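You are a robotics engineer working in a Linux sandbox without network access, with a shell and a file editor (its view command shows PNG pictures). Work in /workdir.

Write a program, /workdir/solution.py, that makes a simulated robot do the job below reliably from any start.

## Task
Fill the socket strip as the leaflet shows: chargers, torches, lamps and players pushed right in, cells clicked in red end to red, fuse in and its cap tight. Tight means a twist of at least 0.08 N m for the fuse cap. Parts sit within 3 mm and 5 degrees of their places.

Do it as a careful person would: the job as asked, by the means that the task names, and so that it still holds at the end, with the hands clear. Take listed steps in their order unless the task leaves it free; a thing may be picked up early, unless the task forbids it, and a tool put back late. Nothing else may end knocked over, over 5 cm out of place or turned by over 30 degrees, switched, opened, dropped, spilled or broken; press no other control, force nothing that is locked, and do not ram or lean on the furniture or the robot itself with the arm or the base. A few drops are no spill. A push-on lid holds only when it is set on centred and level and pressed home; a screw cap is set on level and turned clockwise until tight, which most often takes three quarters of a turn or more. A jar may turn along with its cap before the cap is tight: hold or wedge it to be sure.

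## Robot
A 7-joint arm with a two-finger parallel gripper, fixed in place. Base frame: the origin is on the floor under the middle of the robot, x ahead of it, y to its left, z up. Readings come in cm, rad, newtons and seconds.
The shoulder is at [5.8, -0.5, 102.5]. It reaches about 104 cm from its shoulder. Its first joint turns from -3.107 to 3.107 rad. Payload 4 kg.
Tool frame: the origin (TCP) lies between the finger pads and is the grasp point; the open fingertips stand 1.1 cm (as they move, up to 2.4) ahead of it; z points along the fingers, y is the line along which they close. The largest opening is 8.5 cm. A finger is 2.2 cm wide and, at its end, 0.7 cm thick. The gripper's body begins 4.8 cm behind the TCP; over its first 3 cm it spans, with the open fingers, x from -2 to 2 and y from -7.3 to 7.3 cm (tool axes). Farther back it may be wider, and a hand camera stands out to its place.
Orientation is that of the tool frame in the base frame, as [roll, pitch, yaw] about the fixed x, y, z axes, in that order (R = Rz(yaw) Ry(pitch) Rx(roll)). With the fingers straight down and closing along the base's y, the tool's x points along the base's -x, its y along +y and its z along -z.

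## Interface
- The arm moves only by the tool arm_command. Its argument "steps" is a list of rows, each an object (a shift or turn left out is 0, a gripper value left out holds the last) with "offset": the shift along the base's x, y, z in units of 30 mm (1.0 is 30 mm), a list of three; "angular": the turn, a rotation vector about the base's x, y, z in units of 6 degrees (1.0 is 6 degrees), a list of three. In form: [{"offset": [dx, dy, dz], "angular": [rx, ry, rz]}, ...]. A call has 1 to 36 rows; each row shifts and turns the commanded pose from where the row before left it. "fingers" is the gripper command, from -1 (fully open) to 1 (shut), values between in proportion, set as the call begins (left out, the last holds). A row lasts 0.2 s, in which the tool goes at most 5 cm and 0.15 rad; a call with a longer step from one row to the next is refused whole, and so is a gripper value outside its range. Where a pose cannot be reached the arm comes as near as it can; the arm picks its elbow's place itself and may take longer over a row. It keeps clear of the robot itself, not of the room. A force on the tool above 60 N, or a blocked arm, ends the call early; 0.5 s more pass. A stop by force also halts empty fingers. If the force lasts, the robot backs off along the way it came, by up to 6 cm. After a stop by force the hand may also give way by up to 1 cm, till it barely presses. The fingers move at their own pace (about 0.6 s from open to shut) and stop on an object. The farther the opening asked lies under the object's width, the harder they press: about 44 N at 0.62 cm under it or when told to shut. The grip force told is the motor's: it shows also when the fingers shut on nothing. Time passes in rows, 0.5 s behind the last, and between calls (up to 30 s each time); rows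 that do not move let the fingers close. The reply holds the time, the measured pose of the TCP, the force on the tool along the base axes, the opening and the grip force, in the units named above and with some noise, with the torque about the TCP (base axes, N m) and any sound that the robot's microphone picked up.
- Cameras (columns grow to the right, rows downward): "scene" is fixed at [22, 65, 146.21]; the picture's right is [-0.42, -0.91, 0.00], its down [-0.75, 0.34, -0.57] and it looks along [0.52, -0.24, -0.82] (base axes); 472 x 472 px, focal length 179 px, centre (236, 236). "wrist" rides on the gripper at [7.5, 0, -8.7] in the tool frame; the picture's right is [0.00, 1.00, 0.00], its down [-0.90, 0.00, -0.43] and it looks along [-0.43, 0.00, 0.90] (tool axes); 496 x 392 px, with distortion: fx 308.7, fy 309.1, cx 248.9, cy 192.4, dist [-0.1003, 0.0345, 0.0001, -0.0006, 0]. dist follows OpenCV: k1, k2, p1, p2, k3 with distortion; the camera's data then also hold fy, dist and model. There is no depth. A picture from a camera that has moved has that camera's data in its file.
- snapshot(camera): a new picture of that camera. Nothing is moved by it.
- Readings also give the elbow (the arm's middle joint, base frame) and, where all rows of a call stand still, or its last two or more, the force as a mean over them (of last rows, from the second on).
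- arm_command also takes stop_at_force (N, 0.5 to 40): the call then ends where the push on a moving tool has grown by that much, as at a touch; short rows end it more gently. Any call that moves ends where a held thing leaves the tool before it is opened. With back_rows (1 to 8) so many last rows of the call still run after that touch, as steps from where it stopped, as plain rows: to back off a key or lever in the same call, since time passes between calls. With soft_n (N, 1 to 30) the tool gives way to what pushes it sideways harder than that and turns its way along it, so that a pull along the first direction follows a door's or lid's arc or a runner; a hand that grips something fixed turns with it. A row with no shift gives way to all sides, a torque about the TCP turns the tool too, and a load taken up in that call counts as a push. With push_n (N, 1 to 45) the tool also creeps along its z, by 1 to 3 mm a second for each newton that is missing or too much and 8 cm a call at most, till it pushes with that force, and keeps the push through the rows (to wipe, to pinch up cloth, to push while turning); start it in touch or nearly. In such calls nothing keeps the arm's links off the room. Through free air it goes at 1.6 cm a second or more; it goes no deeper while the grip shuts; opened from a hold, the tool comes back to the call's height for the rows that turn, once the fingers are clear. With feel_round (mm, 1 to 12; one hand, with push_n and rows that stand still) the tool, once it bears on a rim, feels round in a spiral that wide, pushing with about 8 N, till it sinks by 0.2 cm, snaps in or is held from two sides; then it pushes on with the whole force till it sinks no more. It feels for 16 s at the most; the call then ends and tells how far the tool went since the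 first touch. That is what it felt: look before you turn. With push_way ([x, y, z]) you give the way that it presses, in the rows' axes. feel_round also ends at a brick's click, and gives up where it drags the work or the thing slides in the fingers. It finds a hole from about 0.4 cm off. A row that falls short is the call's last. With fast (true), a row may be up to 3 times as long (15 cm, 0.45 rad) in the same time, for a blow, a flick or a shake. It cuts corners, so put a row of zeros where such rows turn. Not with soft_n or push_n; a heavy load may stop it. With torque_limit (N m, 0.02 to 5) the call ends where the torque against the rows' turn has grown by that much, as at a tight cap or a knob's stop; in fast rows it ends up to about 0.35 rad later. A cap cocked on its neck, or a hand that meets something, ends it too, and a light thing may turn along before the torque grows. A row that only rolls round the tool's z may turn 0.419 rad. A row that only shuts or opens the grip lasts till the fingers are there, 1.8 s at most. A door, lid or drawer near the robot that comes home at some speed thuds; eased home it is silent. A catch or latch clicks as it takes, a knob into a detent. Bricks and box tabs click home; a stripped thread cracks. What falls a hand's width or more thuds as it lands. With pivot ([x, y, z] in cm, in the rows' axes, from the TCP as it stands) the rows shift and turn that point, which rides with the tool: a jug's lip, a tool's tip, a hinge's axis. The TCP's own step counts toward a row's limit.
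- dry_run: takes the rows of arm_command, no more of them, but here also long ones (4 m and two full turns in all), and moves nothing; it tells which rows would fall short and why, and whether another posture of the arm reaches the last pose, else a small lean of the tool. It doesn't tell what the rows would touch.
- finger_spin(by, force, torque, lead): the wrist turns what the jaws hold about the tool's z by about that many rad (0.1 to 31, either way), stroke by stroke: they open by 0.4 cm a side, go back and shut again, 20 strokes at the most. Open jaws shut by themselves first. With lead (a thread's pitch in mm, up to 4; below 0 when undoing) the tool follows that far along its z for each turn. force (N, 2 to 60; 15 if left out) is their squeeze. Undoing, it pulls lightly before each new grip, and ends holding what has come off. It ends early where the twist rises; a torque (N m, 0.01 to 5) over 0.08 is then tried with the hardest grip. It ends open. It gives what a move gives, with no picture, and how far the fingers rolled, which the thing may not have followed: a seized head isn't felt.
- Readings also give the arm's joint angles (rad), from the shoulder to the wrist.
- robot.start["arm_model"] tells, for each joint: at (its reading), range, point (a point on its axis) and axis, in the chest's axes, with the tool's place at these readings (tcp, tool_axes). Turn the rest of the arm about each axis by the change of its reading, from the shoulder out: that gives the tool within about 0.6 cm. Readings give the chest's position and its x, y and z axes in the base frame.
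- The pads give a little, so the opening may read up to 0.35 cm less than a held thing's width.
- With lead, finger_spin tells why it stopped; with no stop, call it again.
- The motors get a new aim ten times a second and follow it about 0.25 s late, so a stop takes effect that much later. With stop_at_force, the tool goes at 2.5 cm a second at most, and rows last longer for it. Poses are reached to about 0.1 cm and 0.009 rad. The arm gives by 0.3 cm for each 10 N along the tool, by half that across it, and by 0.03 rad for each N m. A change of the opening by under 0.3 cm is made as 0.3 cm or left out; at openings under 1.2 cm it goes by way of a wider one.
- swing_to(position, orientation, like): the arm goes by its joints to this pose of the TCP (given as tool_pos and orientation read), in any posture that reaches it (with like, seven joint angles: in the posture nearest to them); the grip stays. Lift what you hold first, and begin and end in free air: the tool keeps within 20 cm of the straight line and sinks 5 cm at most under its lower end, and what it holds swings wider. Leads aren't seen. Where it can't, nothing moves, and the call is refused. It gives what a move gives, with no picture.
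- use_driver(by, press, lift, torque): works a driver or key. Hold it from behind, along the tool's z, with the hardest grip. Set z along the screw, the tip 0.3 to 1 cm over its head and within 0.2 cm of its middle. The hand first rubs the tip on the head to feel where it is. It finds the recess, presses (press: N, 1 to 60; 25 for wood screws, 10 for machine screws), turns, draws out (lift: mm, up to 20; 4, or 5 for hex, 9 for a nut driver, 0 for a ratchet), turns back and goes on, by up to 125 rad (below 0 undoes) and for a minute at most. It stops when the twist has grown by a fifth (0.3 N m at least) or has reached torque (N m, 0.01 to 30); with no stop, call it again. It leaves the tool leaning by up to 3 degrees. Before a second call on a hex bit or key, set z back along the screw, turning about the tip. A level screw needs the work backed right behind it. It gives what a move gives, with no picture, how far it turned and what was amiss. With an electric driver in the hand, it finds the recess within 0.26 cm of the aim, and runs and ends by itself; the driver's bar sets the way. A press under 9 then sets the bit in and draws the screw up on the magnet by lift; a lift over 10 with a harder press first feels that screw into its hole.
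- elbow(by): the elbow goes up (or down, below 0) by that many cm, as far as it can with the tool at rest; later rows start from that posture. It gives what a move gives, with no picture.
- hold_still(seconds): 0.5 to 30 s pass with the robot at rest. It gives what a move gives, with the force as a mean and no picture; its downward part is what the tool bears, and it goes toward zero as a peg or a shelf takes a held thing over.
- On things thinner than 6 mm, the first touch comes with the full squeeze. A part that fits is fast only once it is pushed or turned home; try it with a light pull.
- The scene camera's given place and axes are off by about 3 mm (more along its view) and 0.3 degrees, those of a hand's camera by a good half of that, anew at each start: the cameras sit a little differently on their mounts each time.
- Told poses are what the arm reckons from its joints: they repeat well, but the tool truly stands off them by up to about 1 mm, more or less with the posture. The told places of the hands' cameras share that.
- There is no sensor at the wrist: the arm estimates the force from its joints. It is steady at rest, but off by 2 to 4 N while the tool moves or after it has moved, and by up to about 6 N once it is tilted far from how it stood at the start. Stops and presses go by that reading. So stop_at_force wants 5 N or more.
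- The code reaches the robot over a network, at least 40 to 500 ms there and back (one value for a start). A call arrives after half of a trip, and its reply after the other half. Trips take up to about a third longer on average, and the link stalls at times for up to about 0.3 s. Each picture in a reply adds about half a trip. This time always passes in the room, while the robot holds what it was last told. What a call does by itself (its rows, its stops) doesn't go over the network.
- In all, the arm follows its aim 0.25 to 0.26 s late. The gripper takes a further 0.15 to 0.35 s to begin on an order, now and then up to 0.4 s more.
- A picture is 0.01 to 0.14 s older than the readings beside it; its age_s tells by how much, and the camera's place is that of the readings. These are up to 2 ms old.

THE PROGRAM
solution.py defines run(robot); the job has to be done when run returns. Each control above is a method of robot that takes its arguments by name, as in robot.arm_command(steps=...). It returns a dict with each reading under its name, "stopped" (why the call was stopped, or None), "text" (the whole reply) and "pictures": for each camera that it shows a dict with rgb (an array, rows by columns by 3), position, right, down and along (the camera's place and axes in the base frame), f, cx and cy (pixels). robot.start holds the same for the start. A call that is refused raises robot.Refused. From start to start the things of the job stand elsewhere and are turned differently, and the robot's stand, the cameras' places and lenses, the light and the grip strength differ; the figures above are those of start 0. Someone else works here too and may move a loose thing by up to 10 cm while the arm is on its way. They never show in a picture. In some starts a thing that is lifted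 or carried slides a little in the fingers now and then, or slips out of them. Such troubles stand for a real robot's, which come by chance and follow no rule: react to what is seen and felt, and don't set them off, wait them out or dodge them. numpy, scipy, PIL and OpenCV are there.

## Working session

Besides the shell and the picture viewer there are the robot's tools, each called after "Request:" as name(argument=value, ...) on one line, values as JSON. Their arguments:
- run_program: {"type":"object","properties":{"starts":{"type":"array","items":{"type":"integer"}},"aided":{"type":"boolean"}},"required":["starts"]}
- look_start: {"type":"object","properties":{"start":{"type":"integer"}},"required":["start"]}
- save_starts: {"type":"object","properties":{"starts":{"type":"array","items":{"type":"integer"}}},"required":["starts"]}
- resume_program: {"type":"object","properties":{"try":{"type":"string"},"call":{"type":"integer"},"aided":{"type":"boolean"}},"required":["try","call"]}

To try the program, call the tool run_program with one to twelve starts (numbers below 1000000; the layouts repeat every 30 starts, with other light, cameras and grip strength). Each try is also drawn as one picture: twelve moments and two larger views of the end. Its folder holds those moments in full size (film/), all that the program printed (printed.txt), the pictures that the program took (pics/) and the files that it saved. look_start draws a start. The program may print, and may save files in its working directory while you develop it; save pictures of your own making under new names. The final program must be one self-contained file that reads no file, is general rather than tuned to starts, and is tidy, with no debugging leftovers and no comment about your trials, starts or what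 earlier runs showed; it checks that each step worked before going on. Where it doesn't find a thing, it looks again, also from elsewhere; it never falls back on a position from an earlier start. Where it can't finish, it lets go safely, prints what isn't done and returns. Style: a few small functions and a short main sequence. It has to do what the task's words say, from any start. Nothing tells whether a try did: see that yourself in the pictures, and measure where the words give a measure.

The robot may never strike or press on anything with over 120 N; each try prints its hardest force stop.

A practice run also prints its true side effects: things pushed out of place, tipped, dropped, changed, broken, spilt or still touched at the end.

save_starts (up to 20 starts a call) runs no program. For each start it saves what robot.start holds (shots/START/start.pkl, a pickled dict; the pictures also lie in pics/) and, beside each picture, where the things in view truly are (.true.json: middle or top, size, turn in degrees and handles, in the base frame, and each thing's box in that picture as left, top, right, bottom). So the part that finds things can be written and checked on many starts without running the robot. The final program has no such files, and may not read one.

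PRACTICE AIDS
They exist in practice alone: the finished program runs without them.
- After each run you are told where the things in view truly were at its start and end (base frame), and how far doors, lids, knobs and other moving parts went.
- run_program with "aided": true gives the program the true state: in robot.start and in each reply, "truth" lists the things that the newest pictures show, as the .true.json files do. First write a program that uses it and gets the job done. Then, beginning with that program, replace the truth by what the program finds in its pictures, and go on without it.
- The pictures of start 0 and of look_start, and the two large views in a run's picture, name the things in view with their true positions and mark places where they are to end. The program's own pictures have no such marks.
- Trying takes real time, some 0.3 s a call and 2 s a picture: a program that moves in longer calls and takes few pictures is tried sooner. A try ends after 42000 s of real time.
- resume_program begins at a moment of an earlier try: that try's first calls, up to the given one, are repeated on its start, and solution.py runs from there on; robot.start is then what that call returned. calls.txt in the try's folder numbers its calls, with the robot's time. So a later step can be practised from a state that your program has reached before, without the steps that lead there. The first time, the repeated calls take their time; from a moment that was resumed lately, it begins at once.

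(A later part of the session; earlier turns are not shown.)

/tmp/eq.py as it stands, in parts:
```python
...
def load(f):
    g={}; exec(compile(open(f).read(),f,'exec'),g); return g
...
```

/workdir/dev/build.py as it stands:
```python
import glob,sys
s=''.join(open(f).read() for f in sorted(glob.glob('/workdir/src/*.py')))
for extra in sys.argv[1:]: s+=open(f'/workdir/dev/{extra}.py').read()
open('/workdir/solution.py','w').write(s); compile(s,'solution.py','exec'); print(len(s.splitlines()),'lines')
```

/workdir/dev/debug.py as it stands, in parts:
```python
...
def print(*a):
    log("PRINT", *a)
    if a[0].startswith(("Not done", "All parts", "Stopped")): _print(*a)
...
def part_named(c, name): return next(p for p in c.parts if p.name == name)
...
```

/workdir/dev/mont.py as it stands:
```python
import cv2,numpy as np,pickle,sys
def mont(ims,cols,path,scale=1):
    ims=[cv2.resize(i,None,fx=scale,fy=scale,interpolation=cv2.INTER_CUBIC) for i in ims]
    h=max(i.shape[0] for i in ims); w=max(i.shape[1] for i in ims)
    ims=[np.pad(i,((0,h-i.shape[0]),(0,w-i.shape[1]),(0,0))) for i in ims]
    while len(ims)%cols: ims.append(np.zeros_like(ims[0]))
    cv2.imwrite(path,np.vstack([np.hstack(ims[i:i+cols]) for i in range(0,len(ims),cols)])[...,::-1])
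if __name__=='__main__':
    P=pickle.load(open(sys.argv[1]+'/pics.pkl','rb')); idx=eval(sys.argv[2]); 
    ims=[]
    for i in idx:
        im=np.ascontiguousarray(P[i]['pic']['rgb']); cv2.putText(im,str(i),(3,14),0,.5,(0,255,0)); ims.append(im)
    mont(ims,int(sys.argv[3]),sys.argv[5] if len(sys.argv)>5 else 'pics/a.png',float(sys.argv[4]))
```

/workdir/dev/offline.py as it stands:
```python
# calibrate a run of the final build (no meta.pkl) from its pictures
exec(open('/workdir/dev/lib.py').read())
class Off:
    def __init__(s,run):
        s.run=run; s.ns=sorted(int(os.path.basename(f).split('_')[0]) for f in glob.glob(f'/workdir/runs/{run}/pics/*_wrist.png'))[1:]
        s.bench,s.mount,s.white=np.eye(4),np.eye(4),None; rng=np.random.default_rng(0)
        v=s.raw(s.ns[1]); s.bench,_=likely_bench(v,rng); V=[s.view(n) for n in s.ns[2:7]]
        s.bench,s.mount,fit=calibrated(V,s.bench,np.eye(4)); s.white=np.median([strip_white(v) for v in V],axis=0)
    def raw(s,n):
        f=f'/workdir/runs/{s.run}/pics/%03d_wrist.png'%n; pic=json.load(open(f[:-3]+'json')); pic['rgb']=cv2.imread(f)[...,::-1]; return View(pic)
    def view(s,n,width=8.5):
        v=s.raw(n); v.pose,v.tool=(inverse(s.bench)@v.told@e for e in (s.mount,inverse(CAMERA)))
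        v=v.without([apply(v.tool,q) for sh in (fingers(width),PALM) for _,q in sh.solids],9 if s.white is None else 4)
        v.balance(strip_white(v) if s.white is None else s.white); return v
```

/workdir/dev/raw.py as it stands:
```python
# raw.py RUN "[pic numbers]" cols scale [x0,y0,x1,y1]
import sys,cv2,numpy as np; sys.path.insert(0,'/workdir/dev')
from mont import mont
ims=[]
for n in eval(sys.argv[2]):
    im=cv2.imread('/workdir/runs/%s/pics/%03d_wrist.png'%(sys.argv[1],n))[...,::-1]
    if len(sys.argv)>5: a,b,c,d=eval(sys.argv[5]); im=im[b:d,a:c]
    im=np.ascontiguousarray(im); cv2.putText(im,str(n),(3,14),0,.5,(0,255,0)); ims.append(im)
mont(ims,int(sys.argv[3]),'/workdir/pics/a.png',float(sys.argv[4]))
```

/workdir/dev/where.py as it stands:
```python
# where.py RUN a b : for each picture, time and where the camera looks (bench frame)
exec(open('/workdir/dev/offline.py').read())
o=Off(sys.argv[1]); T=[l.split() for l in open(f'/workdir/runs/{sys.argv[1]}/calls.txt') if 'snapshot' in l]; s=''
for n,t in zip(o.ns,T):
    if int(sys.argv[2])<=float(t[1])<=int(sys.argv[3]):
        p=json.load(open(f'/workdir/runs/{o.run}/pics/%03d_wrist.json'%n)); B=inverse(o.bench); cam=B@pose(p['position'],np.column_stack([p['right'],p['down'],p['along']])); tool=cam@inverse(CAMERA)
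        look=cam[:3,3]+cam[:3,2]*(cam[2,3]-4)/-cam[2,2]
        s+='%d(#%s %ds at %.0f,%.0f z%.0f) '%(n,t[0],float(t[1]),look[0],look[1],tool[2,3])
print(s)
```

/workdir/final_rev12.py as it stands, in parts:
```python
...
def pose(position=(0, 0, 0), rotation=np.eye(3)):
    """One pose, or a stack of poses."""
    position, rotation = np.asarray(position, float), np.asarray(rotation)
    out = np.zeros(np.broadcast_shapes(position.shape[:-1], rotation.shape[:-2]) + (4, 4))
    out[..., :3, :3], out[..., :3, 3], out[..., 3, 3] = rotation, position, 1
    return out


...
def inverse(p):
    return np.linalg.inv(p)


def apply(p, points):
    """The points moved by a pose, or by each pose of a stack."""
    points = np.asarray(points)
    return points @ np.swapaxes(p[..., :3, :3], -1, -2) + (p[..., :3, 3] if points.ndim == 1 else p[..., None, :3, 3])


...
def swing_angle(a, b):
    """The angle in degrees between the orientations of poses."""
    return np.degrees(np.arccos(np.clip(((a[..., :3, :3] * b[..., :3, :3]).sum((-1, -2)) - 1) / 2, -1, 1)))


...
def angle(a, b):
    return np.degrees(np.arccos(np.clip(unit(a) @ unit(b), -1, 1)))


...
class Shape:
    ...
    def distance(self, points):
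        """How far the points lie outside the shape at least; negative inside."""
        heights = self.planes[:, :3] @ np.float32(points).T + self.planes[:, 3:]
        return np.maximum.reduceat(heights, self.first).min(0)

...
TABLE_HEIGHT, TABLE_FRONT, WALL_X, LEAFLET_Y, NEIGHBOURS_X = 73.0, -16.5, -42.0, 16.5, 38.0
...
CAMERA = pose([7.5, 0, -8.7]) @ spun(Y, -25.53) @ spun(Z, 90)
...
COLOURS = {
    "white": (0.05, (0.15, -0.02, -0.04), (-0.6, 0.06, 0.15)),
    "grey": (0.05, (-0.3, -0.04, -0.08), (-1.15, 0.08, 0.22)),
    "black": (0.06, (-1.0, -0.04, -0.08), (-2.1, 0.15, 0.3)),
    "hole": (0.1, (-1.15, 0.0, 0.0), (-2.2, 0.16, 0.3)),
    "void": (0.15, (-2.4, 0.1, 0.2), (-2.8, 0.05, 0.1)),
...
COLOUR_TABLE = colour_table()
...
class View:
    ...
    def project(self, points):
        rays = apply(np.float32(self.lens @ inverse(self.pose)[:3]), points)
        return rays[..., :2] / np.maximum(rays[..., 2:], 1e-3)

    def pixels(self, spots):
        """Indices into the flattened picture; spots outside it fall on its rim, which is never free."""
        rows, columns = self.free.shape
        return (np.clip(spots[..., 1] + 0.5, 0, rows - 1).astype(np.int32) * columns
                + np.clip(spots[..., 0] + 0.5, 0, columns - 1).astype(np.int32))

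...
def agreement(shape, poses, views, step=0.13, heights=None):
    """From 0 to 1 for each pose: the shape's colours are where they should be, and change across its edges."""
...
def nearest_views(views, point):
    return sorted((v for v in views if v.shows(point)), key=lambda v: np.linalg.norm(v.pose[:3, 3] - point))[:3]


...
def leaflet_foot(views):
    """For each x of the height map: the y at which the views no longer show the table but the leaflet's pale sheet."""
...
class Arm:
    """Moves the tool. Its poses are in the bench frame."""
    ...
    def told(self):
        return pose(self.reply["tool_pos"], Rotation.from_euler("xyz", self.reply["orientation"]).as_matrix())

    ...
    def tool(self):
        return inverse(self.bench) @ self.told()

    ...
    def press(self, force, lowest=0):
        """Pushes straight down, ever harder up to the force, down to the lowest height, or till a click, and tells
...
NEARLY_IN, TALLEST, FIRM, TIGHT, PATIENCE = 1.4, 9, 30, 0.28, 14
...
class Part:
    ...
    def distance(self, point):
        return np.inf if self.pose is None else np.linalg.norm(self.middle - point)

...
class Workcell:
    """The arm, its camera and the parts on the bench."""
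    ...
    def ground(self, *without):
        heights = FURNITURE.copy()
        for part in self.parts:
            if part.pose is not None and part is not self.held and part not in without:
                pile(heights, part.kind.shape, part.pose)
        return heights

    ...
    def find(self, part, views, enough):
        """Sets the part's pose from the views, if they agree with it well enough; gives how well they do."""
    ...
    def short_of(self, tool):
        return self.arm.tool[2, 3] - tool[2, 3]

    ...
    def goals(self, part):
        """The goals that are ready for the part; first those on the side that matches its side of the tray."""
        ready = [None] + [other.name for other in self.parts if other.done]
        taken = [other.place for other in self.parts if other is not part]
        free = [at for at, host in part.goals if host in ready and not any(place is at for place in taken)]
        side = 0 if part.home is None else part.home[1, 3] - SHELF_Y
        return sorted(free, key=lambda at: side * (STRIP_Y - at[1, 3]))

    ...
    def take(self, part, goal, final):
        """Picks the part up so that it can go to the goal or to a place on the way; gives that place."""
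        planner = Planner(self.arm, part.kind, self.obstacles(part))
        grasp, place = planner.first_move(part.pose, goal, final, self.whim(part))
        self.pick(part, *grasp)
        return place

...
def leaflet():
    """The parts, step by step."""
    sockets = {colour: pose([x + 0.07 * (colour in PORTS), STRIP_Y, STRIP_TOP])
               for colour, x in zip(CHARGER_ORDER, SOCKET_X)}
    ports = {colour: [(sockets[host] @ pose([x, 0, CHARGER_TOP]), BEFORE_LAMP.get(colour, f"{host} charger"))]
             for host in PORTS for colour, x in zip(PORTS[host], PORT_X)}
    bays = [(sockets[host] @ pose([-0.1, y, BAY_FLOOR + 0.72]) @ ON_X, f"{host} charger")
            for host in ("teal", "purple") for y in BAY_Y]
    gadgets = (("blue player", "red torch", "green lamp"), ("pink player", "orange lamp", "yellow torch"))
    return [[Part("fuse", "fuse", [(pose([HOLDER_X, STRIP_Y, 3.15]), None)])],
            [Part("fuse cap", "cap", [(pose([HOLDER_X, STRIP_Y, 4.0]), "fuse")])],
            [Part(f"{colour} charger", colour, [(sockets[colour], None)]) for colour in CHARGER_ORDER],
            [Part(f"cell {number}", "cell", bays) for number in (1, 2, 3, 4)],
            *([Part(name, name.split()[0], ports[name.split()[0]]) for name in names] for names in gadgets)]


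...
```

```bash
cd /workdir && cat src/d_arm.py; cat dev/debug.py; cat dev/lib.py
```

```text
# ---------------------------------------------------------------- the arm

DOWN, OPEN, TOUCH, DEEPER = spun(X, 180), 8.5, 6, 0.06
TAPS = np.array([(0.25, 0), (-0.25, 0), (0, 0)] + sorted(
    [(0.125 * i, 0.2 * j) for i, j in product(range(-6, 7), range(-2, 3)) if (i + j) % 2 == 0 and (j or abs(i) > 2)],
    key=lambda offset: np.hypot(offset[0], 1.7 * offset[1]))[:26])


def heading(tools):
    """The yaw in degrees of a tool that points more or less down."""
    return np.degrees(np.arctan2(tools[..., 1, 0] + tools[..., 0, 1], tools[..., 0, 0] - tools[..., 1, 1]))


class Linkage:
    """The arm's joints, in the base frame."""

    def __init__(self, start):
        model = start["arm_model"]
        chest = pose(start["chest position"], np.array(start["chest axes"]).T)
        points, self.range = apply(chest, [*model["point"], model["tcp"]]), np.array(model["range"])
        self.shoulder = np.append(points[0, :2], points[1, 2])
        chain = [self.shoulder, points[3], points[5], points[7]]
        self.upper, self.lower, self.hand = np.linalg.norm(np.diff(chain, axis=0), axis=1)

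    def to_wrist(self, tools):
        """From the shoulder to the wrist's centre."""
        return tools[..., :3, 3] - self.hand * tools[..., :3, 2] - self.shoulder

    def within_reach(self, tools):
        """The poses, drawn level toward the shoulder as far as they are out of reach."""
        wrist, longest = self.to_wrist(tools), abs(self.upper + self.lower * np.exp(0.22j))
        excess = np.linalg.norm(wrist[..., :2], axis=-1, keepdims=True) - np.sqrt(longest ** 2 - wrist[..., 2:] ** 2)
        return pose(-unit(wrist * [1, 1, 0]) * excess.clip(0)) @ tools

    def roll(self, tools):
        """In degrees: the arm's direction, and how far the hand is turned from it."""
        x, y, _ = np.moveaxis(self.to_wrist(tools), -1, 0)
        direction = np.degrees(np.arctan2(y, x))
        return direction, (heading(tools) - direction + 180) % 360 - 180

    def postures(self, tools):
        """The elbow-up joint angles for tool poses, and how many rad they keep from their limits."""
        x, y, z = np.moveaxis(self.to_wrist(tools), -1, 0)
        span, upper, lower = np.sqrt(x * x + y * y + z * z), self.upper, self.lower
        elbow = np.arccos(np.clip((span ** 2 - upper ** 2 - lower ** 2) / (2 * upper * lower), -1, 1))
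        lift = np.arctan2(np.hypot(x, y), z) - np.arctan2(lower * np.sin(elbow), upper + lower * np.cos(elbow))
        swing = np.arctan2(y, x)
        wrist = (spun(Y, -(lift + elbow) / DEG) @ spun(Z, -swing / DEG) @ tools @ spun(Z, 180))[..., :3, :3]
        sideways, bend = -np.arctan2(wrist[..., 1, 2], wrist[..., 0, 2]), np.arccos(np.clip(wrist[..., 2, 2], -1, 1))
        spin = -np.arctan2(wrist[..., 2, 1], -wrist[..., 2, 0])
        joints = np.stack([swing, lift, 0 * lift, elbow, sideways, bend, spin], axis=-1)
        slack = np.minimum(joints - self.range[:, 0], self.range[:, 1] - joints)
        slack[..., 3] = np.minimum(slack[..., 3], elbow - 0.25)
        return joints, slack.min(-1)


def between(start, goal, step):
    """Evenly spaced poses that lead from one pose to another, the first left out."""
    shift, twist = goal[:3, 3] - start[:3, 3], turn_vector(goal[:3, :3] @ start[:3, :3].T)
    count = int(np.ceil(max(np.linalg.norm(shift) / step, np.linalg.norm(twist) / 0.12, 1)))
    shares = np.arange(1, count + 1)[:, None] / count
    return pose(start[:3, 3] + shares * shift, turn(shares * twist) @ start[:3, :3])


class Setback(Exception):
    """A step did not go as planned."""


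class Arm:
    """Moves the tool. Its poses are in the bench frame."""

    def __init__(self, robot):
        self.robot, self.reply, self.link = robot, robot.start, Linkage(robot.start)
        self.bench, self.commanded, self.heard = np.eye(4), self.told(), ""

    def told(self):
        return pose(self.reply["tool_pos"], Rotation.from_euler("xyz", self.reply["orientation"]).as_matrix())

    @property
    def tool(self):
        return inverse(self.bench) @ self.told()

    @property
    def aim(self):
        return inverse(self.bench) @ self.commanded

    @property
    def width(self):
        return self.reply["width"]

    @property
    def clicked(self):
        return "snap" in self.heard

    @property
    def lost_hold(self):
        return "left the tool" in str(self.reply["stopped"])

    @property
    def out_of_reach(self):
        return any("reach" in key for key in self.reply) or "reach" in str(self.reply["stopped"])

    def within_reach(self, tools):
        return inverse(self.bench) @ self.link.within_reach(self.bench @ tools)

    def call(self, control, goal, **arguments):
        """Runs one of the robot's controls; tells whether the tool got to the goal, a pose in the base frame."""
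        try:
            self.reply = control(**arguments)
        except self.robot.Refused as refusal:
            raise Setback(f"the robot refused a move ({refusal})") from None
        self.heard += str(self.reply.get("heard", ""))
        there = goal is not None and not self.reply["stopped"] and not self.out_of_reach
        self.commanded = goal if there else self.told()
        if self.lost_hold:
            raise Setback("it left the fingers")
        return there

    def follow(self, poses, **options):
        """Leads the tool through the poses; tells whether it got to the last. The robot takes whole 0.1 mm."""
        for part in np.array_split(self.link.within_reach(self.bench @ poses), (len(poses) + 35) // 36):
            path = np.concatenate([self.commanded[None], part])
            twists = turn_vector(path[1:, :3, :3] @ np.swapaxes(path[:-1, :3, :3], 1, 2))
            rows = [{"offset": (shift / 3).tolist(), "angular": (twist / DEG / 6).tolist()}
                    for shift, twist in zip(np.diff(path[:, :3, 3].round(2), axis=0), twists)]
            if not self.call(self.robot.arm_command, part[-1], steps=rows, **options):
                return False
        return True

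    def move(self, goal, step=2.5, **options):
        return self.follow(between(self.aim, goal, step), **options)

    def travel(self, poses):
        """Like follow, through free air. The elbow is raised whenever it has drifted down, sooner toward the wall."""
        for part in np.array_split(poses, (len(poses) + 11) // 12):
            if not self.follow(part):
                return False
            if not -0.75 < self.reply["joint angles"][2] < 0.55:
                self.call(self.robot.elbow, None, by=30)
                self.move(part[-1])
        return True

    def swing(self, goal):
        goal = self.link.within_reach(self.bench @ goal)
        return self.call(self.robot.swing_to, goal, position=goal[:3, 3].tolist(),
                         orientation=Rotation.from_matrix(goal[:3, :3]).as_euler("xyz").tolist(),
                         like=self.link.postures(goal)[0].tolist())

    def grip(self, width):
        self.follow(self.aim[None], fingers=float(np.clip(1 - 2 * width / OPEN, -1, 1)))

    def lower(self, goal, gently):
        """Goes straight to the goal and stops at a touch. Before the slow last stretch it corrects its aim."""
        back = (self.aim - goal)[:3, 3]
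        near = pose(unit(back) * np.clip(np.linalg.norm(back) - 0.7, 0, gently)) @ goal
        if not self.follow(np.concatenate([between(self.aim, near, 0.5), [near]]), stop_at_force=TOUCH):
            return False
        self.commanded = self.told()
        path = np.concatenate([between(self.aim, near, 0.5), between(near, goal, 0.17)])
        return self.follow(path, stop_at_force=TOUCH)

    def tap(self, touch):
        """Lifts, goes over the pose and presses lightly past it; gives the height at which the tool is held up."""
        over = raised(touch, 0.6)
        self.follow(np.array([raised(self.aim, over[2, 3] - self.aim[2, 3])] * 2 + [over] * 2))
        self.move(raised(touch, -0.5), 0.3)
        return self.tool[2, 3]

    def seek(self, goal):
        """From a touch over the goal, taps round about till one spot lets the held part in deeper, and stays there;
        tells whether there was one."""
        across = unit(np.cross(goal[:3, 1], Z))
        touches = pose(TAPS @ [across, np.cross(Z, across)]) @ raised(goal, self.tool[2, 3] - goal[2, 3])
        heights = []
        for touch in touches:
            heights.append(self.tap(touch))
            rim, deepest = np.sort(heights)[-2:].mean() - DEEPER, touches[np.argmin(heights)]
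            if len(heights) > 2 and min(heights) < rim and (heights[-1] < rim or self.tap(deepest) < rim):
                return True
        return self.tap(deepest) < rim

    def feel_round(self):
        """Lets the robot feel, with a light push, for the hole or the neck that the held part fits; ends at a touch."""
        self.call(self.robot.arm_command, None, steps=[{}] * 3, push_n=8, feel_round=4, push_way=[0, 0, -1])
        self.move(raised(self.aim, -2.5), 0.2, stop_at_force=TOUCH)

    def press(self, force, lowest=0):
        """Pushes straight down, ever harder up to the force, down to the lowest height, or till a click, and tells
        whether one came. The arm bends under the push, so it eases off toward where it began."""
        start = self.tool
        for _ in range(16):
            push = self.reply["ft_force"][2]
            if self.clicked or push > force or self.tool[2, 3] < lowest:
                break
            if not self.move(raised(self.aim, -0.5 if push < force - 10 else -0.25), 0.17):
                break
        self.move(pose([*start[:2, 3], self.tool[2, 3]], self.aim[:3, :3]), 0.5)
        return self.clicked


# ================= development logging (not part of the final program)
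import pickle, time, traceback
np.set_printoptions(precision=2, suppress=True, linewidth=200)
LOG = open("log.txt", "w"); META = []; TRUTH = {}; STATE = {}
_print = print
def log(*a):
    c = STATE.get("cell"); t = c.arm.reply.get("time_s", 0) if c else 0
    _print("%4.0f" % t, *a, file=LOG); LOG.flush()
def print(*a):
    log("PRINT", *a)
    if a[0].startswith(("Not done", "All parts", "Stopped")): _print(*a)
def tw(e): return np.concatenate([e[:3, 3], np.degrees(turn_vector(e[:3, :3]))])
def describe(at):
    return "%s lean %.0f slant %.0f yaw %.0f" % (at[:3, 3], angle(at[:3, 2], -Z), 90 - angle(at[:3, 1], Z), np.degrees(np.arctan2(at[1, 0], at[0, 0])))
def true_err(c, part, at):
    if at is None: return ""
    mid = apply(at, part.kind.shape.middle); key = "rechargeable" if part.name.startswith("cell") else "fuse cap" if part.name == "fuse cap" else part.name.split()[0]
    T = [t for t in TRUTH.get("last") or [] if (t["name"] == "fuse" if part.name == "fuse" else t["name"].startswith(key))]
    s = "at %s tilt %.0f" % (mid, angle(at[:3, 2], Z))
    if not T: return s
    t = min(T, key=lambda t: np.linalg.norm(apply(inverse(c.arm.bench), t["centre"]) - mid))
    return s + " err %s true tilt %d" % (mid - apply(inverse(c.arm.bench), t["centre"]), t["tilt"])
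class Spy:
    def __init__(s, robot): s.robot, s.start, s.Refused, s.n = robot, robot.start, robot.Refused, 0
    def __getattr__(s, name):
        def call(**kw):
            r = getattr(s.robot, name)(**kw); s.n += 1
            if r.get("truth") is not None:
                TRUTH["last"] = r["truth"] + [t for t in TRUTH.get("last") or [] if t["name"] not in [u["name"] for u in r["truth"]]]
            known = ('stopped','text','time_s','tool_pos','orientation','ft_force','ft_torque','width','finger_force','joint angles','elbow','pictures','truth','chest position','chest axes',"joints allow a turn about the tool's z of",'mean force','stops so far')
            more = {k: v for k, v in r.items() if k not in known and 'stopped' not in k}
            if name != "snapshot" and (r["stopped"] and "stop_at_force" not in kw or more or "push_n" in kw or name == "elbow"):
                log("      #%d" % s.n, name, "z %.2f" % (r["tool_pos"][2] - STATE["cell"].arm.bench[2, 3]), "F", r["ft_force"], "Tz", r["ft_torque"][2], "w", r["width"], (r["stopped"] or "")[:70], str(more or "").replace("the tool went since the first touch", "went")[:330])
            return r
        return call
def wrap(cls, name, after=None, before=None):
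    if not hasattr(cls, name): return
    old = getattr(cls, name)
    def new(self, *a, **k):
        memo = before(self, *a, **k) if before else None; t = time.process_time()
        r = old(self, *a, **k); STATE["cpu"] = time.process_time() - t
        if after: after(self, r, memo, *a, **k)
        return r
    setattr(cls, name, new)
def saw(c, v, memo, *a):
    META.append(dict(v2=1, call=c.robot.n, pose=v.pose, tool=v.tool, told=v.told, width=c.arm.width, white=c.white, bench=c.arm.bench, mount=c.mount, truth=TRUTH.get("last"),
                     parts=[(p.name, p.pose, p.done) for p in c.parts], shift=c.camera_shift, held=c.held and c.held.name, in_hand=c.in_hand)); v.number = len(META) - 1
    pickle.dump(META, open("meta.pkl", "wb"))
wrap(Workcell, "__init__", lambda c, r, m, *a: STATE.update(cell=c))
wrap(Workcell, "look", saw)
wrap(Workcell, "calibrate", lambda c, r, m, *a: log("bench", tw(c.arm.bench), "mount", tw(c.mount), "white", c.white))
_locate = locate
def locate(*a):
    r = _locate(*a); STATE["score"] = r[0]; return r
_agreement = agreement
def agreement(*a, **k):
    r = STATE["agree"] = _agreement(*a, **k); return r
wrap(Workcell, "find", lambda c, r, m, part, views, enough: log("  find" if len(views) == 2 else "  glimpse", part.name, "%.2f" % STATE["score"], true_err(c, part, part.pose), "views", [v.number for v in views][-2:]))
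wrap(Workcell, "in_view", lambda c, r, m, part: log("  in_view %.2f" % STATE["agree"][0], part.name, true_err(c, part, part.pose), "view", len(META) - 1))
wrap(Workcell, "advance", None, lambda c, part: log("== FIT", part.name, "#%d" % c.robot.n, "view", len(META) - 1))
wrap(Workcell, "press_home", None, lambda c, part: log("  PRESS HOME", part.name, part.fast, tw(inverse(pose(part.place[:3, 3])) @ part.pose @ inverse(pose(rotation=part.place[:3, :3])))))
wrap(Workcell, "confirm", lambda c, r, m, part: log("  confirmed", part.name, true_err(c, part, part.place)))
wrap(Workcell, "make_room", None, lambda c, part: log("  MAKE ROOM"))
wrap(Planner, "shove", lambda p, r, m, *a: log("  SHOVE", describe(r[0]), "by", (r[1] - r[0])[:3, 3], "%.1fs" % STATE["cpu"]))
wrap(Workcell, "survey", None, lambda c: log("== SURVEY #%d" % c.robot.n))
wrap(Arm, "swing", lambda a, r, m, goal: log("  swing", r, describe(goal), m, "->", a.reply["joint angles"]), lambda a, goal: a.reply["joint angles"])
wrap(Arm, "tap", lambda a, r, m, touch: log("      tap", touch[:2, 3], "z %.2f" % r, "F", a.reply["ft_force"][2]))
wrap(Arm, "lower", lambda a, r, m, goal, g: log("      lower", r, "off", (a.tool - goal)[:3, 3], "%.1f" % swing_angle(a.tool, goal), "F", a.reply["ft_force"][2], "J", np.array(a.reply["joint angles"])))
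_move = Arm.move
def move(a, goal, step=2.5, **o):
    r = _move(a, goal, step, **o)
    if step == 0.17: STATE.setdefault("press", []).append("%.2f/%.0f" % (a.tool[2, 3], a.reply["ft_force"][2]))
    return r
Arm.move = move
wrap(Arm, "press", lambda a, r, m, *f: log("      press", " ".join(STATE.pop("press", [])), "end %.2f/%.0f" % (a.tool[2, 3], a.reply["ft_force"][2]), a.heard))
def hold_note(c, r, m):
    s = STATE["agree"]
    log("  hold %.2f best %.2f at %.1f" % (s[:5].max(), s.max(), s.argmax() * 0.1 - 0.2), "SLID" if r else "", "w", c.arm.width, true_err(c, c.held, META[-1]["tool"] @ c.in_hand), "view", len(META) - 1)
wrap(Workcell, "see_hold", hold_note, lambda c: c.in_hand)
wrap(Planner, "first_move", lambda p, r, m, at, goal, *a: log("  plan", describe(r[0][0]), "w", r[0][2], "askew %.0f" % (0 if p.kind.twins is ROUND else swing_angle(r[0][0] @ r[0][1], at)), "-> goal" if np.allclose(r[1], goal) else "-> %s" % tw(r[1]), "%.1fs" % STATE["cpu"]))
wrap(Workcell, "carry", lambda c, r, m, *a: log("  put", describe(r)))
_run = run
def run(robot):
    try: _run(Spy(robot))
    except Exception: log(traceback.format_exc()); raise
    log("END cpu %.0f" % time.process_time(), "setbacks", {p.name: p.setbacks for p in STATE["cell"].parts if p.setbacks})
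def restored(robot, run_dir, view):
    m = pickle.load(open("/workdir/runs/%s/meta.pkl" % run_dir, "rb"))[view]; steps = leaflet()
    start = dict(robot.start); s0 = pickle.load(open("/workdir/shots/%d/start.pkl" % (int(run_dir.split("start")[1]) % 30), "rb"))
    spy = Spy(robot); spy.start = {**s0, **start, "pictures": s0["pictures"]}
    c = Workcell(spy, [p for s in steps for p in s]); c.arm.bench, c.mount, c.white, c.unknown_height = m["bench"], m["mount"], m["white"], 0
    c.camera_shift = m.get("shift", pose(-(s0["pictures"]["wrist"]["position"] - (pose(s0["tool_pos"], Rotation.from_euler("xyz", s0["orientation"]).as_matrix()) @ CAMERA)[:3, 3])))
    for p, (n, at, done) in zip(c.parts, m["parts"]):
        p.pose, p.done, p.home = at, done, at
        if done: p.pose = p.place = min((g for g, _ in p.goals), key=lambda g: abs(g - at).sum()); p.fast = True
        if n == m["held"] and not done and not c.held: c.held, c.in_hand, c.held_width, c.sag = p, m["in_hand"], round(m["width"], 1), 0
    return c, steps
def say(c, tag=""):
    r = c.arm.reply; _print(tag, c.arm.tool[:3, 3], "F", r["ft_force"], "T", r["ft_torque"], "w", r["width"], r.get("heard", ""), (r["stopped"] or "")[:60])

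def part_named(c, name): return next(p for p in c.parts if p.name == name)
def force(c):
    c.arm.reply = c.robot.hold_still(seconds=0.6); return c.arm.bench[:3, :3].T @ c.arm.reply["ft_force"]
wrap(Workcell, "clear_away", None, lambda c, part, spot: log("  CLEAR AWAY", part.name, spot))
import sys,glob,pickle,time,json
sys.path.insert(0,'/workdir/dev')
for f in sorted(glob.glob('/workdir/src/*.py')): exec(compile(open(f).read(),f,'exec'))
from mont import mont
np.set_printoptions(precision=2,suppress=True,linewidth=170)
def true_bench(i):
    T=json.load(open(f'/workdir/shots/{i%30}/pics/000_scene.true.json'))
    return T
def bench_of(things):
    ref={'pink':-3.6,'blue':-8.6,'orange':-18.6,'green':-28.6}
    for t in things:
        c=t['name'].split()[0]
        if c in ref and t['tilt']==0: return pose(t['centre'][:2]+[73])@spun(Z,t['yaw'])@pose([-ref[c],8.5,0])
def true_bench(i): return bench_of(json.load(open(f'/workdir/shots/{i%30}/pics/000_scene.true.json'))['things'])
def start_offset(i):
    s=pickle.load(open(f'/workdir/shots/{i}/start.pkl','rb'))
    tool=pose(s['tool_pos'],Rotation.from_euler('xyz',s['orientation']).as_matrix())
    return s['pictures']['wrist']['position']-(tool@CAMERA)[:3,3]
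def load7(i):
    P=pickle.load(open(f'/workdir/runs/007_start{i}/pics.pkl','rb')); off=start_offset(i); V=[]
    for p in P:
        v=View(p['pic']); v.pose=v.told=pose(-off)@v.told; v.cover(fingers(8.5),v.told@inverse(CAMERA),6); V.append(v)
    return P,V
def tw(e): return np.concatenate([e[:3,3],np.degrees(turn_vector(e[:3,:3]))])
def draw(view,items,scale=2,centre=None,half=60):
    im=np.uint8(view.rgb.clip(0,255)); x0=y0=0
    if centre is not None:
        c=view.project(np.array(centre,float)); x0,y0=int(c[0])-half,int(c[1])-half
        im=cv2.warpAffine(im,np.float32([[1,0,-x0],[0,1,-y0]]),(2*half,2*half))
    im=cv2.resize(im,None,fx=scale,fy=scale,interpolation=cv2.INTER_CUBIC)
    for shape,at in items:
        if at is None: continue
        pts=shape.outline(apply(inverse(at),view.pose[:3,3]))[0]
        for p in (view.project(apply(at,pts))-[x0,y0]+.5)*scale-.5:
            if abs(p).max()<5000: cv2.circle(im,(int(p[0]*8),int(p[1]*8)),6,(0,255,0),-1,cv2.LINE_AA,3)
    return im
def truth_of(P):
    T={}
    for p in P[:5]:
        B=pose(p['o']+[0,0,73],p['B'])
        for t in p['truth']:
            n=t['name']; k='cell' if 'rechargeable' in n else 'cap' if 'cap' in n else n.split()[0]
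            c=apply(inverse(B),t['centre']); L=T.setdefault(k,[])
            L[:]=[x for x in L if k=='cell' and np.linalg.norm(x[0]-c)>1]+[(c,t['tilt'],(t['yaw']-np.degrees(np.arctan2(B[1,0],B[0,0]))+180)%360-180)]
    return T
def cal7(i):
    P,V=load7(i); b,m,white=pickle.load(open('/workdir/dev/cal7.pkl','rb'))[i]
    for v in V:
        v.cover(Shape(WRIST.solids[0]),v.told@inverse(CAMERA),6); v.balance(white); v.pose=inverse(b)@v.told@m
    return P,V
import os
def meta(run): return pickle.load(open(f'/workdir/runs/{run}/meta.pkl','rb'))
def view_of(run,n,M=None):
    M=M or meta(run); m=M[n]; fs=sorted(glob.glob(f'/workdir/runs/{run}/pics/*_wrist.png'),key=lambda f:int(os.path.basename(f).split('_')[0]))
    f=fs[n+len(fs)-len(M)]; pic=json.load(open(f[:-3]+'json')); pic['rgb']=cv2.imread(f)[...,::-1]; v=View(pic); v.pose,v.tool,v.told=m['pose'],m['tool'],m['told']
    v=v.without([apply(v.tool,q) for s in (fingers(round(m['width'],1)),PALM) for _,q in s.solids],4)
    v.balance(m['white']); return v
def parts_of(m):
    P=[p for s in leaflet() for p in s]
    for p,(n,at,done) in zip(P,m['parts']):
        p.pose,p.done,p.fast=at,done,done
        if at is not None and 'v2' not in m and n.split()[-1] in ('torch','lamp','player'): p.pose=at@pose(-.3*Z)
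    return {p.name:p for p in P}
def ground_of(P,*without):
    h=FURNITURE.copy()
    for p in P.values():
        if p.pose is not None and p.name not in without: pile(h,p.kind.shape,p.pose)
    return h
def truth_at(m,key):
    t=[t for t in m['truth'] if key in t['name']][0]; return apply(inverse(m['bench']),t['centre']),t['tilt'],(t['yaw']-np.degrees(np.arctan2(m['bench'][1,0],m['bench'][0,0]))+180)%360-180
```

```bash
cd /workdir && time python dev/where.py 046_start170 1300 1900
```

```text
780(#722 1300s at -12,-8 z26) 782(#724 1303s at -3,-7 z26) 784(#726 1306s at 6,-7 z26) 786(#728 1309s at 15,-7 z26) 788(#730 1311s at 24,-7 z26) 790(#732 1314s at 33,-7 z26) 794(#736 1324s at -25,-3 z9) 796(#738 1327s at -27,-2 z9) 798(#740 1332s at -27,-1 z7) 804(#746 1342s at -27,-2 z7) 816(#757 1366s at -30,-7 z26) 818(#759 1368s at -21,-7 z26) 820(#761 1371s at -12,-7 z26) 822(#763 1374s at -3,-7 z26) 824(#765 1377s at 6,-7 z26) 826(#767 1379s at 15,-7 z26) 828(#769 1382s at 24,-7 z26) 830(#771 1385s at 33,-7 z26) 833(#774 1391s at 32,3 z9) 835(#776 1394s at 30,4 z9) 838(#779 1403s at 28,5 z6) 844(#785 1412s at 28,5 z5) 853(#793 1429s at -30,-7 z26) 855(#795 1431s at -21,-7 z26) 857(#797 1434s at -12,-7 z26) 859(#799 1437s at -3,-7 z26) 861(#801 1440s at 6,-7 z26) 863(#803 1442s at 15,-7 z26) 865(#805 1445s at 24,-8 z26) 867(#807 1448s at 33,-7 z26) 870(#810 1454s at 11,-3 z9) 874(#814 1460s at 9,-3 z9) 877(#817 1466s at 8,-2 z7) 883(#823 1476s at 8,-2 z7) 886(#826 1481s at 34,3 z5) 893(#833 1492s at 34,2 z9) 895(#835 1495s at 32,2 z10) 901(#840 1506s at 31,2 z6) 907(#846 1515s at 32,2 z5) 913(#852 1528s at -24,-4 z10) 925(#864 1551s at -24,-9 z13) 929(#868 1557s at -24,-9 z13) 931(#870 1560s at -24,-8 z12) 937(#876 1569s at -24,-8 z12) 940(#879 1575s at 5,9 z18) 979(#917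 1630s at 2,8 z18) 983(#921 1636s at 7,8 z19) 986(#924 1642s at 9,15 z13) 988(#926 1645s at 7,16 z15) 991(#929 1653s at -30,-7 z26) 993(#931 1655s at -21,-7 z26) 995(#933 1658s at -12,-7 z26) 997(#935 1661s at -3,-7 z26) 999(#937 1664s at 6,-8 z26) 1001(#939 1666s at 15,-7 z26) 1004(#941 1669s at 24,-8 z26) 1006(#943 1672s at 33,-7 z26) 1010(#947 1683s at -30,13 z26) 1012(#949 1686s at -20,14 z26) 1014(#951 1688s at -12,13 z26) 1016(#953 1691s at -3,14 z26) 1018(#955 1694s at 6,13 z26) 1020(#957 1696s at 15,14 z26) 1022(#959 1699s at 24,13 z26) 1024(#961 1702s at 32,14 z26) 1027(#964 1708s at 0,8 z19) 1029(#966 1711s at 6,8 z19) 1032(#969 1718s at -30,-7 z26) 1034(#971 1721s at -21,-7 z26) 1036(#973 1724s at -12,-7 z26) 1038(#975 1727s at -3,-7 z26) 1040(#977 1729s at 6,-7 z26) 1042(#979 1732s at 15,-7 z26) 1044(#981 1735s at 24,-7 z26) 1046(#983 1738s at 33,-7 z26) 1050(#987 1749s at -30,13 z26) 1052(#989 1752s at -20,14 z26) 1054(#991 1754s at -12,13 z26) 1056(#993 1757s at -3,14 z26) 1059(#995 1760s at 6,13 z26) 1061(#997 1762s at 15,14 z26) 1063(#999 1765s at 24,13 z26) 1065(#1001 1768s at 32,14 z26) 1069(#1005 1779s at -30,-7 z26) 1071(#1007 1782s at -21,-7 z26) 1073(#1009 1784s at -12,-8 z26) 1075(#1011 1787s at -3,-7 z26) 1077(#1013 1790s at 6,-7 z26) 1079(#1015 1793s at 15,-7 z26) 1081(#1017 1795s at 24,-7 z26) 1083(#1019 1798s at 33,-7 z26) 1087(#1023 1809s at -30,13 z26) 1089(#1025 1812s at -20,14 z26) 1091(#1027 1815s at -12,13 z26) 1093(#1029 1817s at -3,14 z26) 1095(#1031 1820s at 6,13 z26) 1097(#1033 1823s at 15,14 z26) 1099(#1035 1825s at 24,13 z26) 1101(#1037 1828s at 32,14 z26) 1104(#1040 1835s at 10,15 z13) 1106(#1042 1838s at 9,16 z13) 1113(#1049 1849s at -30,-7 z26) 1116(#1051 1852s at -21,-7 z26) 1118(#1053 1855s at -12,-7 z26) 1120(#1055 1858s at -3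,-7 z26) 1122(#1057 1861s at 6,-7 z26) 1124(#1059 1863s at 15,-7 z26) 1126(#1061 1866s at 24,-7 z26) 1128(#1063 1869s at 33,-7 z26) 1131(#1066 1874s at 4,8 z19) 1133(#1068 1877s at 7,10 z18) 1138(#1073 1886s at -30,-7 z26) 1140(#1075 1889s at -21,-7 z26) 1142(#1077 1892s at -12,-7 z26) 1144(#1079 1894s at -3,-7 z26) 1146(#1081 1897s at 6,-7 z26) 
real	0m3.556s
user	0m3.519s
sys	0m0.387s
```

```bash
cd /workdir && python dev/raw.py 046_start170 "[925,931,937,940,979,983,986,988,1018,1020,1104,1106]" 4 0.75
```

```text
(no output)
```

View /workdir/pics/a.png

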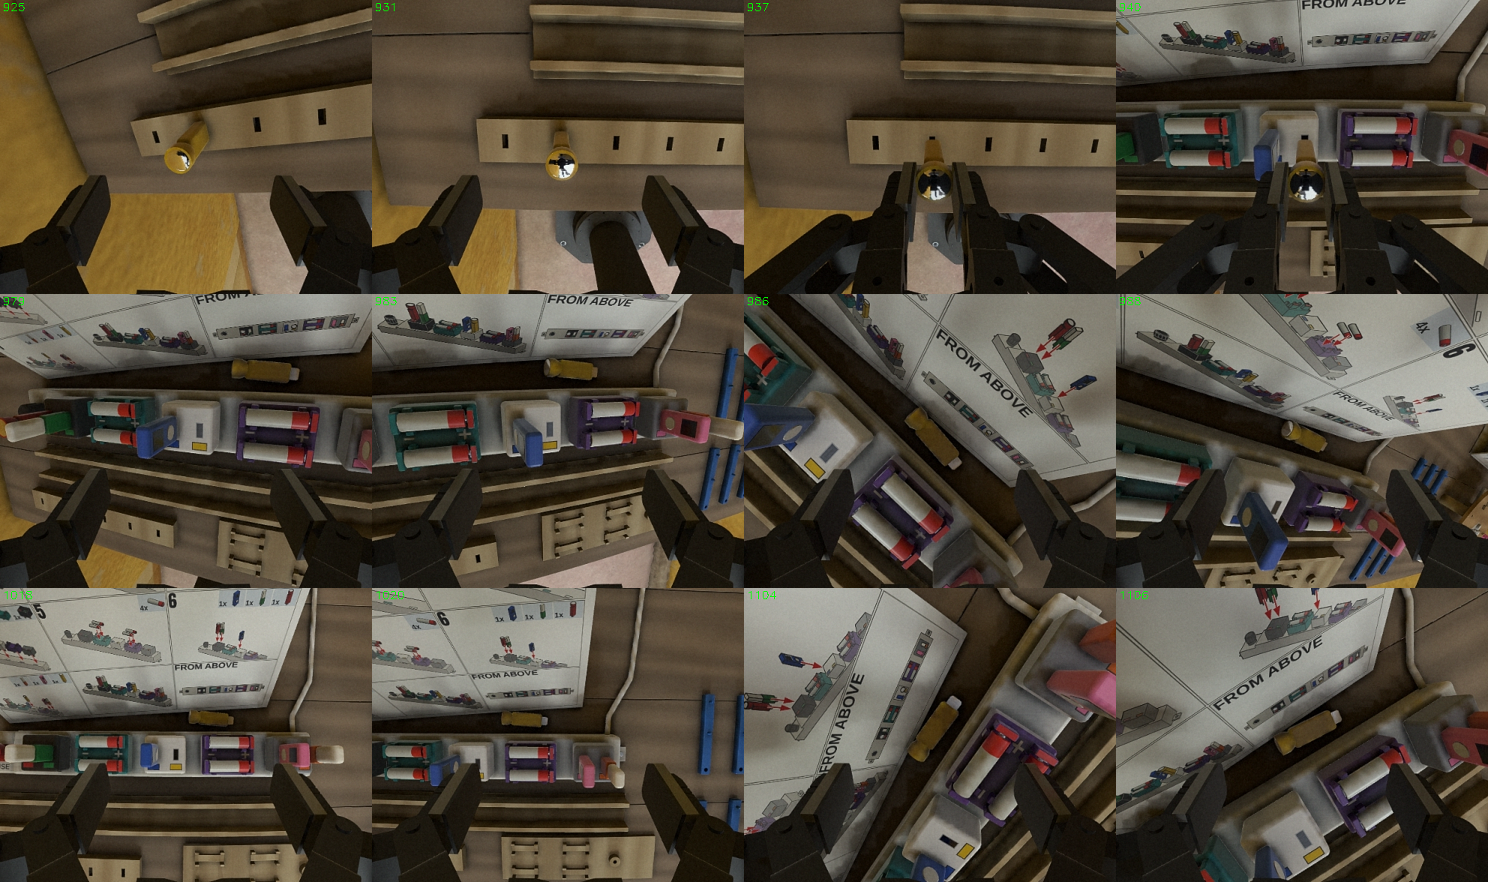

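```bash
cd /workdir && sed -n 875,920p runs/046_start170/calls.txt | cut -c1-160 | tr '\n' ';'; ls runs/046_start170/pics | sed -n 1,5p; ls runs/046_start170/film; cat > dev/t170.py <<'EOF'
exec(open('/workdir/dev/offline.py').read())
o=Off('046_start170'); steps=leaflet(); P={p.name:p for s in steps for p in s}
bays=P['cell 1'].goals
for i,(n,p) in enumerate(P.items()):
    if n=='yellow torch': continue
    p.pose=p.place=p.goals[int(n[-1])-1 if n.startswith('cell') else 0][0]; p.fast=p.done=True
class C(Workcell):
    def __init__(s): s.parts=list(P.values()); s.held=None; s.rng=np.random.default_rng(0); s.leaflet_y=LEAFLET_Y
c=C(); part=P['yellow torch']
true=apply(inverse(o.bench),np.array([65.6,48.9,73.8])); print('true',true)
V=[o.view(n) for n in (991,993,995,997,999,1001,1004,1006,1010,1012,1014,1016,1018,1020,1022,1024)]
c.leaflet_y=leaflet_foot(V[8:]); print('leaflet',c.leaflet_y[[400,500,550,600,650,700],0])
for name,W in (('survey',V),('979',[o.view(979),o.view(983)]),('986',[o.view(986),o.view(988)]),('1104',[o.view(1104),o.view(1106)])):
    part.pose=None; s=c.find(part,W,0); print(name,'%.2f'%s,None if part.pose is None else (part.middle,angle(part.pose[:3,2],Z)))
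    if part.pose is not None and part.distance(true)<2:
        for v in nearest_views(W,part.middle):
            pts=apply(part.pose,np.array([[0,0,z] for z in (1,2,3,4,5.5)]))+[0,0,.5]; px=v.pixels(v.project(pts))
            print('  ',agreement(part.kind.shape,part.pose[None],[v],heights=c.ground(part)), (v.tints.reshape(-1,3)[px]/[1,1,.7]).mean(0), COLOUR_TABLE[list(COLOURS).index('yellow'),v.codes.take(px)])
EOF
python dev/t170.py
```

```text
875 1569.2 s arm_command;876 1569.4 s snapshot;877 1572.7 s arm_command;878 1575.6 s arm_command;879 1575.8 s snapshot;880 1577.2 s arm_command;881 1580.7 s arm_command;882 1582.2 s arm_command;883 1583.7 s arm_command;884 1585.2 s arm_command;885 1586.7 s arm_command;886 1588.2 s arm_command;887 1589.7 s arm_command;888 1591.2 s arm_command;889 1592.8 s arm_command;890 1594.2 s arm_command;891 1595.8 s arm_command;892 1597.3 s arm_command;893 1598.7 s arm_command;894 1600.1 s arm_command;895 1601.4 s arm_command;896 1602.7 s arm_command;897 1603.8 s arm_command;898 1604.9 s arm_command;899 1606.0 s arm_command;900 1607.1 s arm_command;901 1608.2 s arm_command;902 1609.4 s arm_command;903 1610.5 s arm_command;904 1612.6 s arm_command;905 1613.9 s arm_command;906 1615.2 s arm_command;907 1616.5 s arm_command;908 1617.8 s arm_command;909 1619.3 s arm_command;910 1620.6 s arm_command;911 1622.4 s arm_command;912 1623.7 s arm_command;913 1625.5 s arm_command;914 1626.8 s arm_command;915 1628.5 s arm_command;916 1630.6 s arm_command;917 1630.8 s snapshot;918 1633.6 s arm_command;919 1635.4 s elbow;920 1636.3 s arm_command;000_scene.json
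000_scene.png
000_wrist.json
000_wrist.png
003_wrist.json
00_0s.png
01_49s.png
02_125s.png
03_197s.png
04_320s.png
05_496s.png
06_805s.png
07_991s.png
08_1220s.png
09_1503s.png
10_1850s.png
11_2242s.png
true [ 9.58 14.91  0.8 ]
leaflet [16.5 16.5 16.5 16.5 16.7 18.2]
survey 0.51 (array([ 9.69, 14.96,  0.8 ]), np.float64(84.9829640416057))
   [0.34] [-0.93  0.2   0.92] [0.21 0.73 0.54 0.28 0.17]
   [0.4] [-1.19  0.26  1.26] [0.93 0.96 0.94 0.96 0.37]
   [0.34] [-0.77  0.19  0.79] [0.19 0.22 0.23 0.17 0.88]
979 0.51 (array([ 9.66, 14.91,  0.8 ]), np.float64(84.98475678662561))
   [0.35] [-1.09  0.24  1.  ] [0.12 0.48 0.73 0.95 0.88]
   [0.46] [-0.95  0.21  1.15] [0.88 0.85 0.94 0.95 0.89]
986 0.46 (array([ 9.64, 14.94,  0.8 ]), np.float64(84.9725152705988))
   [0.33] [-1.09  0.23  0.93] [0.09 0.11 0.21 0.73 0.95]
   [0.41] [-0.87  0.18  0.95] [0.39 0.54 0.74 0.69 0.39]
1104 0.46 (array([ 3.41,  7.88, 10.12]), np.float64(88.26682815691522))
```

```bash
cd /workdir && cat > dev/probe.py <<'EOF'
def run(robot):
    s = robot.start
    print({k: s.get(k) for k in ("time_s", "tool_pos", "orientation", "ft_force", "width", "heard", "stopped")})
    r = robot.snapshot(camera="wrist")
    print([t for t in r.get("truth", []) if "yellow" in t["name"] or "white" in t["name"]])
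EOF
cp dev/probe.py solution.py
```

```text
(no output)
```

Request:
resume_program(try="046_start170", call=893, aided=true)

```text
start 170: the program ran to its end; ended at 1599 s after 1 calls; force stops 0; side effects: cs yellow torch is still touched; picture: runs/047_start170/film.png
truly, at the start (base frame, cm): fuse middle [59.4, 21.9, 75.1], turned -45.0 degrees; black usb charger middle [48.2, 45.1, 76.7], turned -45.0 degrees; red usb torch middle [32.5, 48.8, 77.1], turned -45.0 degrees; green usb lamp middle [21.9, 59.4, 77.7], turned -45.0 degrees; teal cell charger middle [66.9, 28.5, 76.9], turned 145.0 degrees; rechargeable cell middle [50.4, 34.1, 74.9], turned -45.0 degrees; rechargeable cell middle [47.2, 30.9, 74.9], turned 135.0 degrees; white usb charger middle [33.5, 59.8, 76.7], turned -45.0 degrees; blue usb player middle [36.0, 45.3, 76.9], turned -45.0 degrees; purple cell charger middle [42.2, 50.7, 76.9], turned 145.0 degrees; rechargeable cell middle [56.3, 28.0, 74.9], turned 135.0 degrees; rechargeable cell middle [53.3, 25.0, 74.9], turned -45.0 degrees; grey usb charger middle [57.8, 39.5, 76.6], turned -31.0 degrees; pink usb player middle [39.6, 41.7, 76.9], turned -45.0 degrees; orange usb lamp middle [29.0, 52.3, 77.7], turned -45.0 degrees; fuse cap middle [62.9, 14.2, 74.6], turned 92.0 degrees
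truly, at the end (base frame, cm): black usb charger middle [45.4, 61.3, 77.7], turned -45.0 degrees; red usb torch middle [44.5, 62.3, 83.2], turned -46.0 degrees; green usb lamp middle [46.5, 60.3, 83.8], turned -45.0 degrees; teal cell charger middle [51.2, 55.6, 77.9], turned -45.0 degrees; rechargeable cell middle [52.3, 56.7, 80.5], turned -45.0 degrees; rechargeable cell middle [50.2, 54.6, 80.5], turned -45.0 degrees; white usb charger middle [57.0, 49.7, 77.7], turned -45.0 degrees; blue usb player middle [56.1, 50.7, 83.0], turned -45.0 degrees; yellow usb torch middle [58.0, 48.7, 84.0], turned -45.0 degrees; purple cell charger middle [62.8, 44.0, 77.9], turned -45.0 degrees; rechargeable cell middle [63.9, 45.1, 80.5], turned -45.0 degrees; rechargeable cell middle [61.7, 43.0, 80.5], turned -45.0 degrees; grey usb charger middle [68.7, 38.1, 77.7], turned -45.0 degrees; pink usb player middle [67.7, 39.2, 83.0], turned -45.0 degrees; orange usb lamp middle [69.7, 37.2, 83.8], turned -45.0 degrees; leaflet middle [63.8, 65.1, 86.3], turned -41.0 degrees
{'time_s': 1598.7, 'tool_pos': [58.01, 48.68, 88.74], 'orientation': [3.141, -0.169, 0.791], 'ft_force': [-2.6, -3.5, 7.3], 'width': 2.06, 'heard': None, 'stopped': None}
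[{'name': 'white usb charger', 'centre': [57.0, 49.7, 77.7], 'size': [5.2, 4.8, 5.9], 'yaw': -45.0, 'tilt': 0, 'foot_top_z': [74.7, 80.6]}, {'name': 'yellow usb torch', 'centre': [58.0, 48.7, 84.0], 'size': [2.1, 2.1, 6.9], 'yaw': -45.0, 'tilt': 6, 'foot_top_z': [80.5, 87.5]}]
```

```bash
ls /workdir/runs | tail -3
```

```text
046_start171
046_start172
047_start170
```

```bash
cd /workdir && cat dev/build.py; cat >> dev/t170.py <<'EOF'
pickle.dump((o.bench,o.mount,o.white),open('/workdir/dev/cal170.pkl','wb'))
v=o.view(940,2.1); goal=part.goals[0][0]; G,W,cost=part.kind.grasps
T=goal@part.kind.twins[:,None]@G
d=swing_angle(T,v.tool)+10*np.linalg.norm((T-v.tool)[...,:2,3],axis=-1)
print('hover',v.tool[:3,3])
for k in np.argsort(d.ravel())[:6]:
    a,b=np.unravel_index(k,d.shape); print(a,b,'%.2f'%d[a,b],T[a,b,:3,3],W[b],cost[b])
print('pick', o.view(937,2.1).tool[:3,3], o.view(931).tool[:3,3])
EOF
python dev/t170.py | tail -8
```

```text
import glob,sys
s=''.join(open(f).read() for f in sorted(glob.glob('/workdir/src/*.py')))
for extra in sys.argv[1:]: s+=open(f'/workdir/dev/{extra}.py').read()
open('/workdir/solution.py','w').write(s); compile(s,'solution.py','exec'); print(len(s.splitlines()),'lines')
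hover [ 4.53  9.17 17.58]
0 1399 1.12 [ 4.44  9.17 12.75] 2.1 2.8499999999999996
0 1903 1.12 [ 4.44  9.17 14.65] 2.1 4.35
1 1402 1.12 [ 4.44  9.17 12.75] 2.1 2.8499999999999996
1 1906 1.12 [ 4.44  9.17 14.65] 2.1 4.35
0 1547 1.30 [ 4.44  9.11 13.09] 2.1 3.9000000000000004
0 2105 1.30 [ 4.44  9.11 15.  ] 2.1 5.4
pick [-23.52  -8.71  11.55] [-23.58  -8.71  11.92]
```

```bash
cd /workdir && cat > dev/p170.py <<'EOF'

def cell170(robot):
    bench, mount, white = pickle.load(open("/workdir/dev/cal170.pkl", "rb")); steps = leaflet()
    s0 = pickle.load(open("/workdir/shots/20/start.pkl", "rb")); spy = Spy(robot); spy.start = {**s0, **dict(robot.start), "pictures": s0["pictures"]}
    c = Workcell(spy, [p for s in steps for p in s]); c.arm.bench, c.mount, c.white, c.unknown_height = bench, mount, white, 0
    pic = spy.snapshot(camera="wrist")["pictures"]["wrist"]
    c.camera_shift = pose((c.arm.told() @ CAMERA)[:3, 3] - pic["position"]); c.arm.bench = c.camera_shift @ bench
    for p in c.parts:
        if p.name != "yellow torch":
            p.pose = p.home = p.place = p.goals[int(p.name[-1]) - 1 if p.name.startswith("cell") else 0][0]; p.fast = p.done = True
    return c, steps, part_named(c, "yellow torch")
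def show(c, tag):
    r = c.robot.snapshot(camera="wrist"); t = [t for t in r["truth"] if "yellow" in t["name"]]
    say(c, tag); _print("     ", t and (apply(inverse(c.arm.bench), t[0]["centre"]), t[0]["tilt"]))
def run(robot):
    c, steps, part = cell170(robot); tool = pose([*c.arm.tool[:2, 3], 15.0], c.arm.tool[:3, :3]); show(c, "start")
    c.held, c.in_hand, c.held_width, c.sag = part, inverse(tool) @ part.goals[0][0], 2.1, 0
    old = Arm.move
    def mv(a, goal, step=2.5, **o):
        r = old(a, goal, step, **o); show(c, "move %.2f" % step); return r
    Arm.move = mv
    c.arm.press(FIRM); _print("short", c.short_of(tool))
    c.arm.press(42, tool[2, 3] - 0.1)
EOF
python dev/build.py debug p170
```

```text
1939 lines
```

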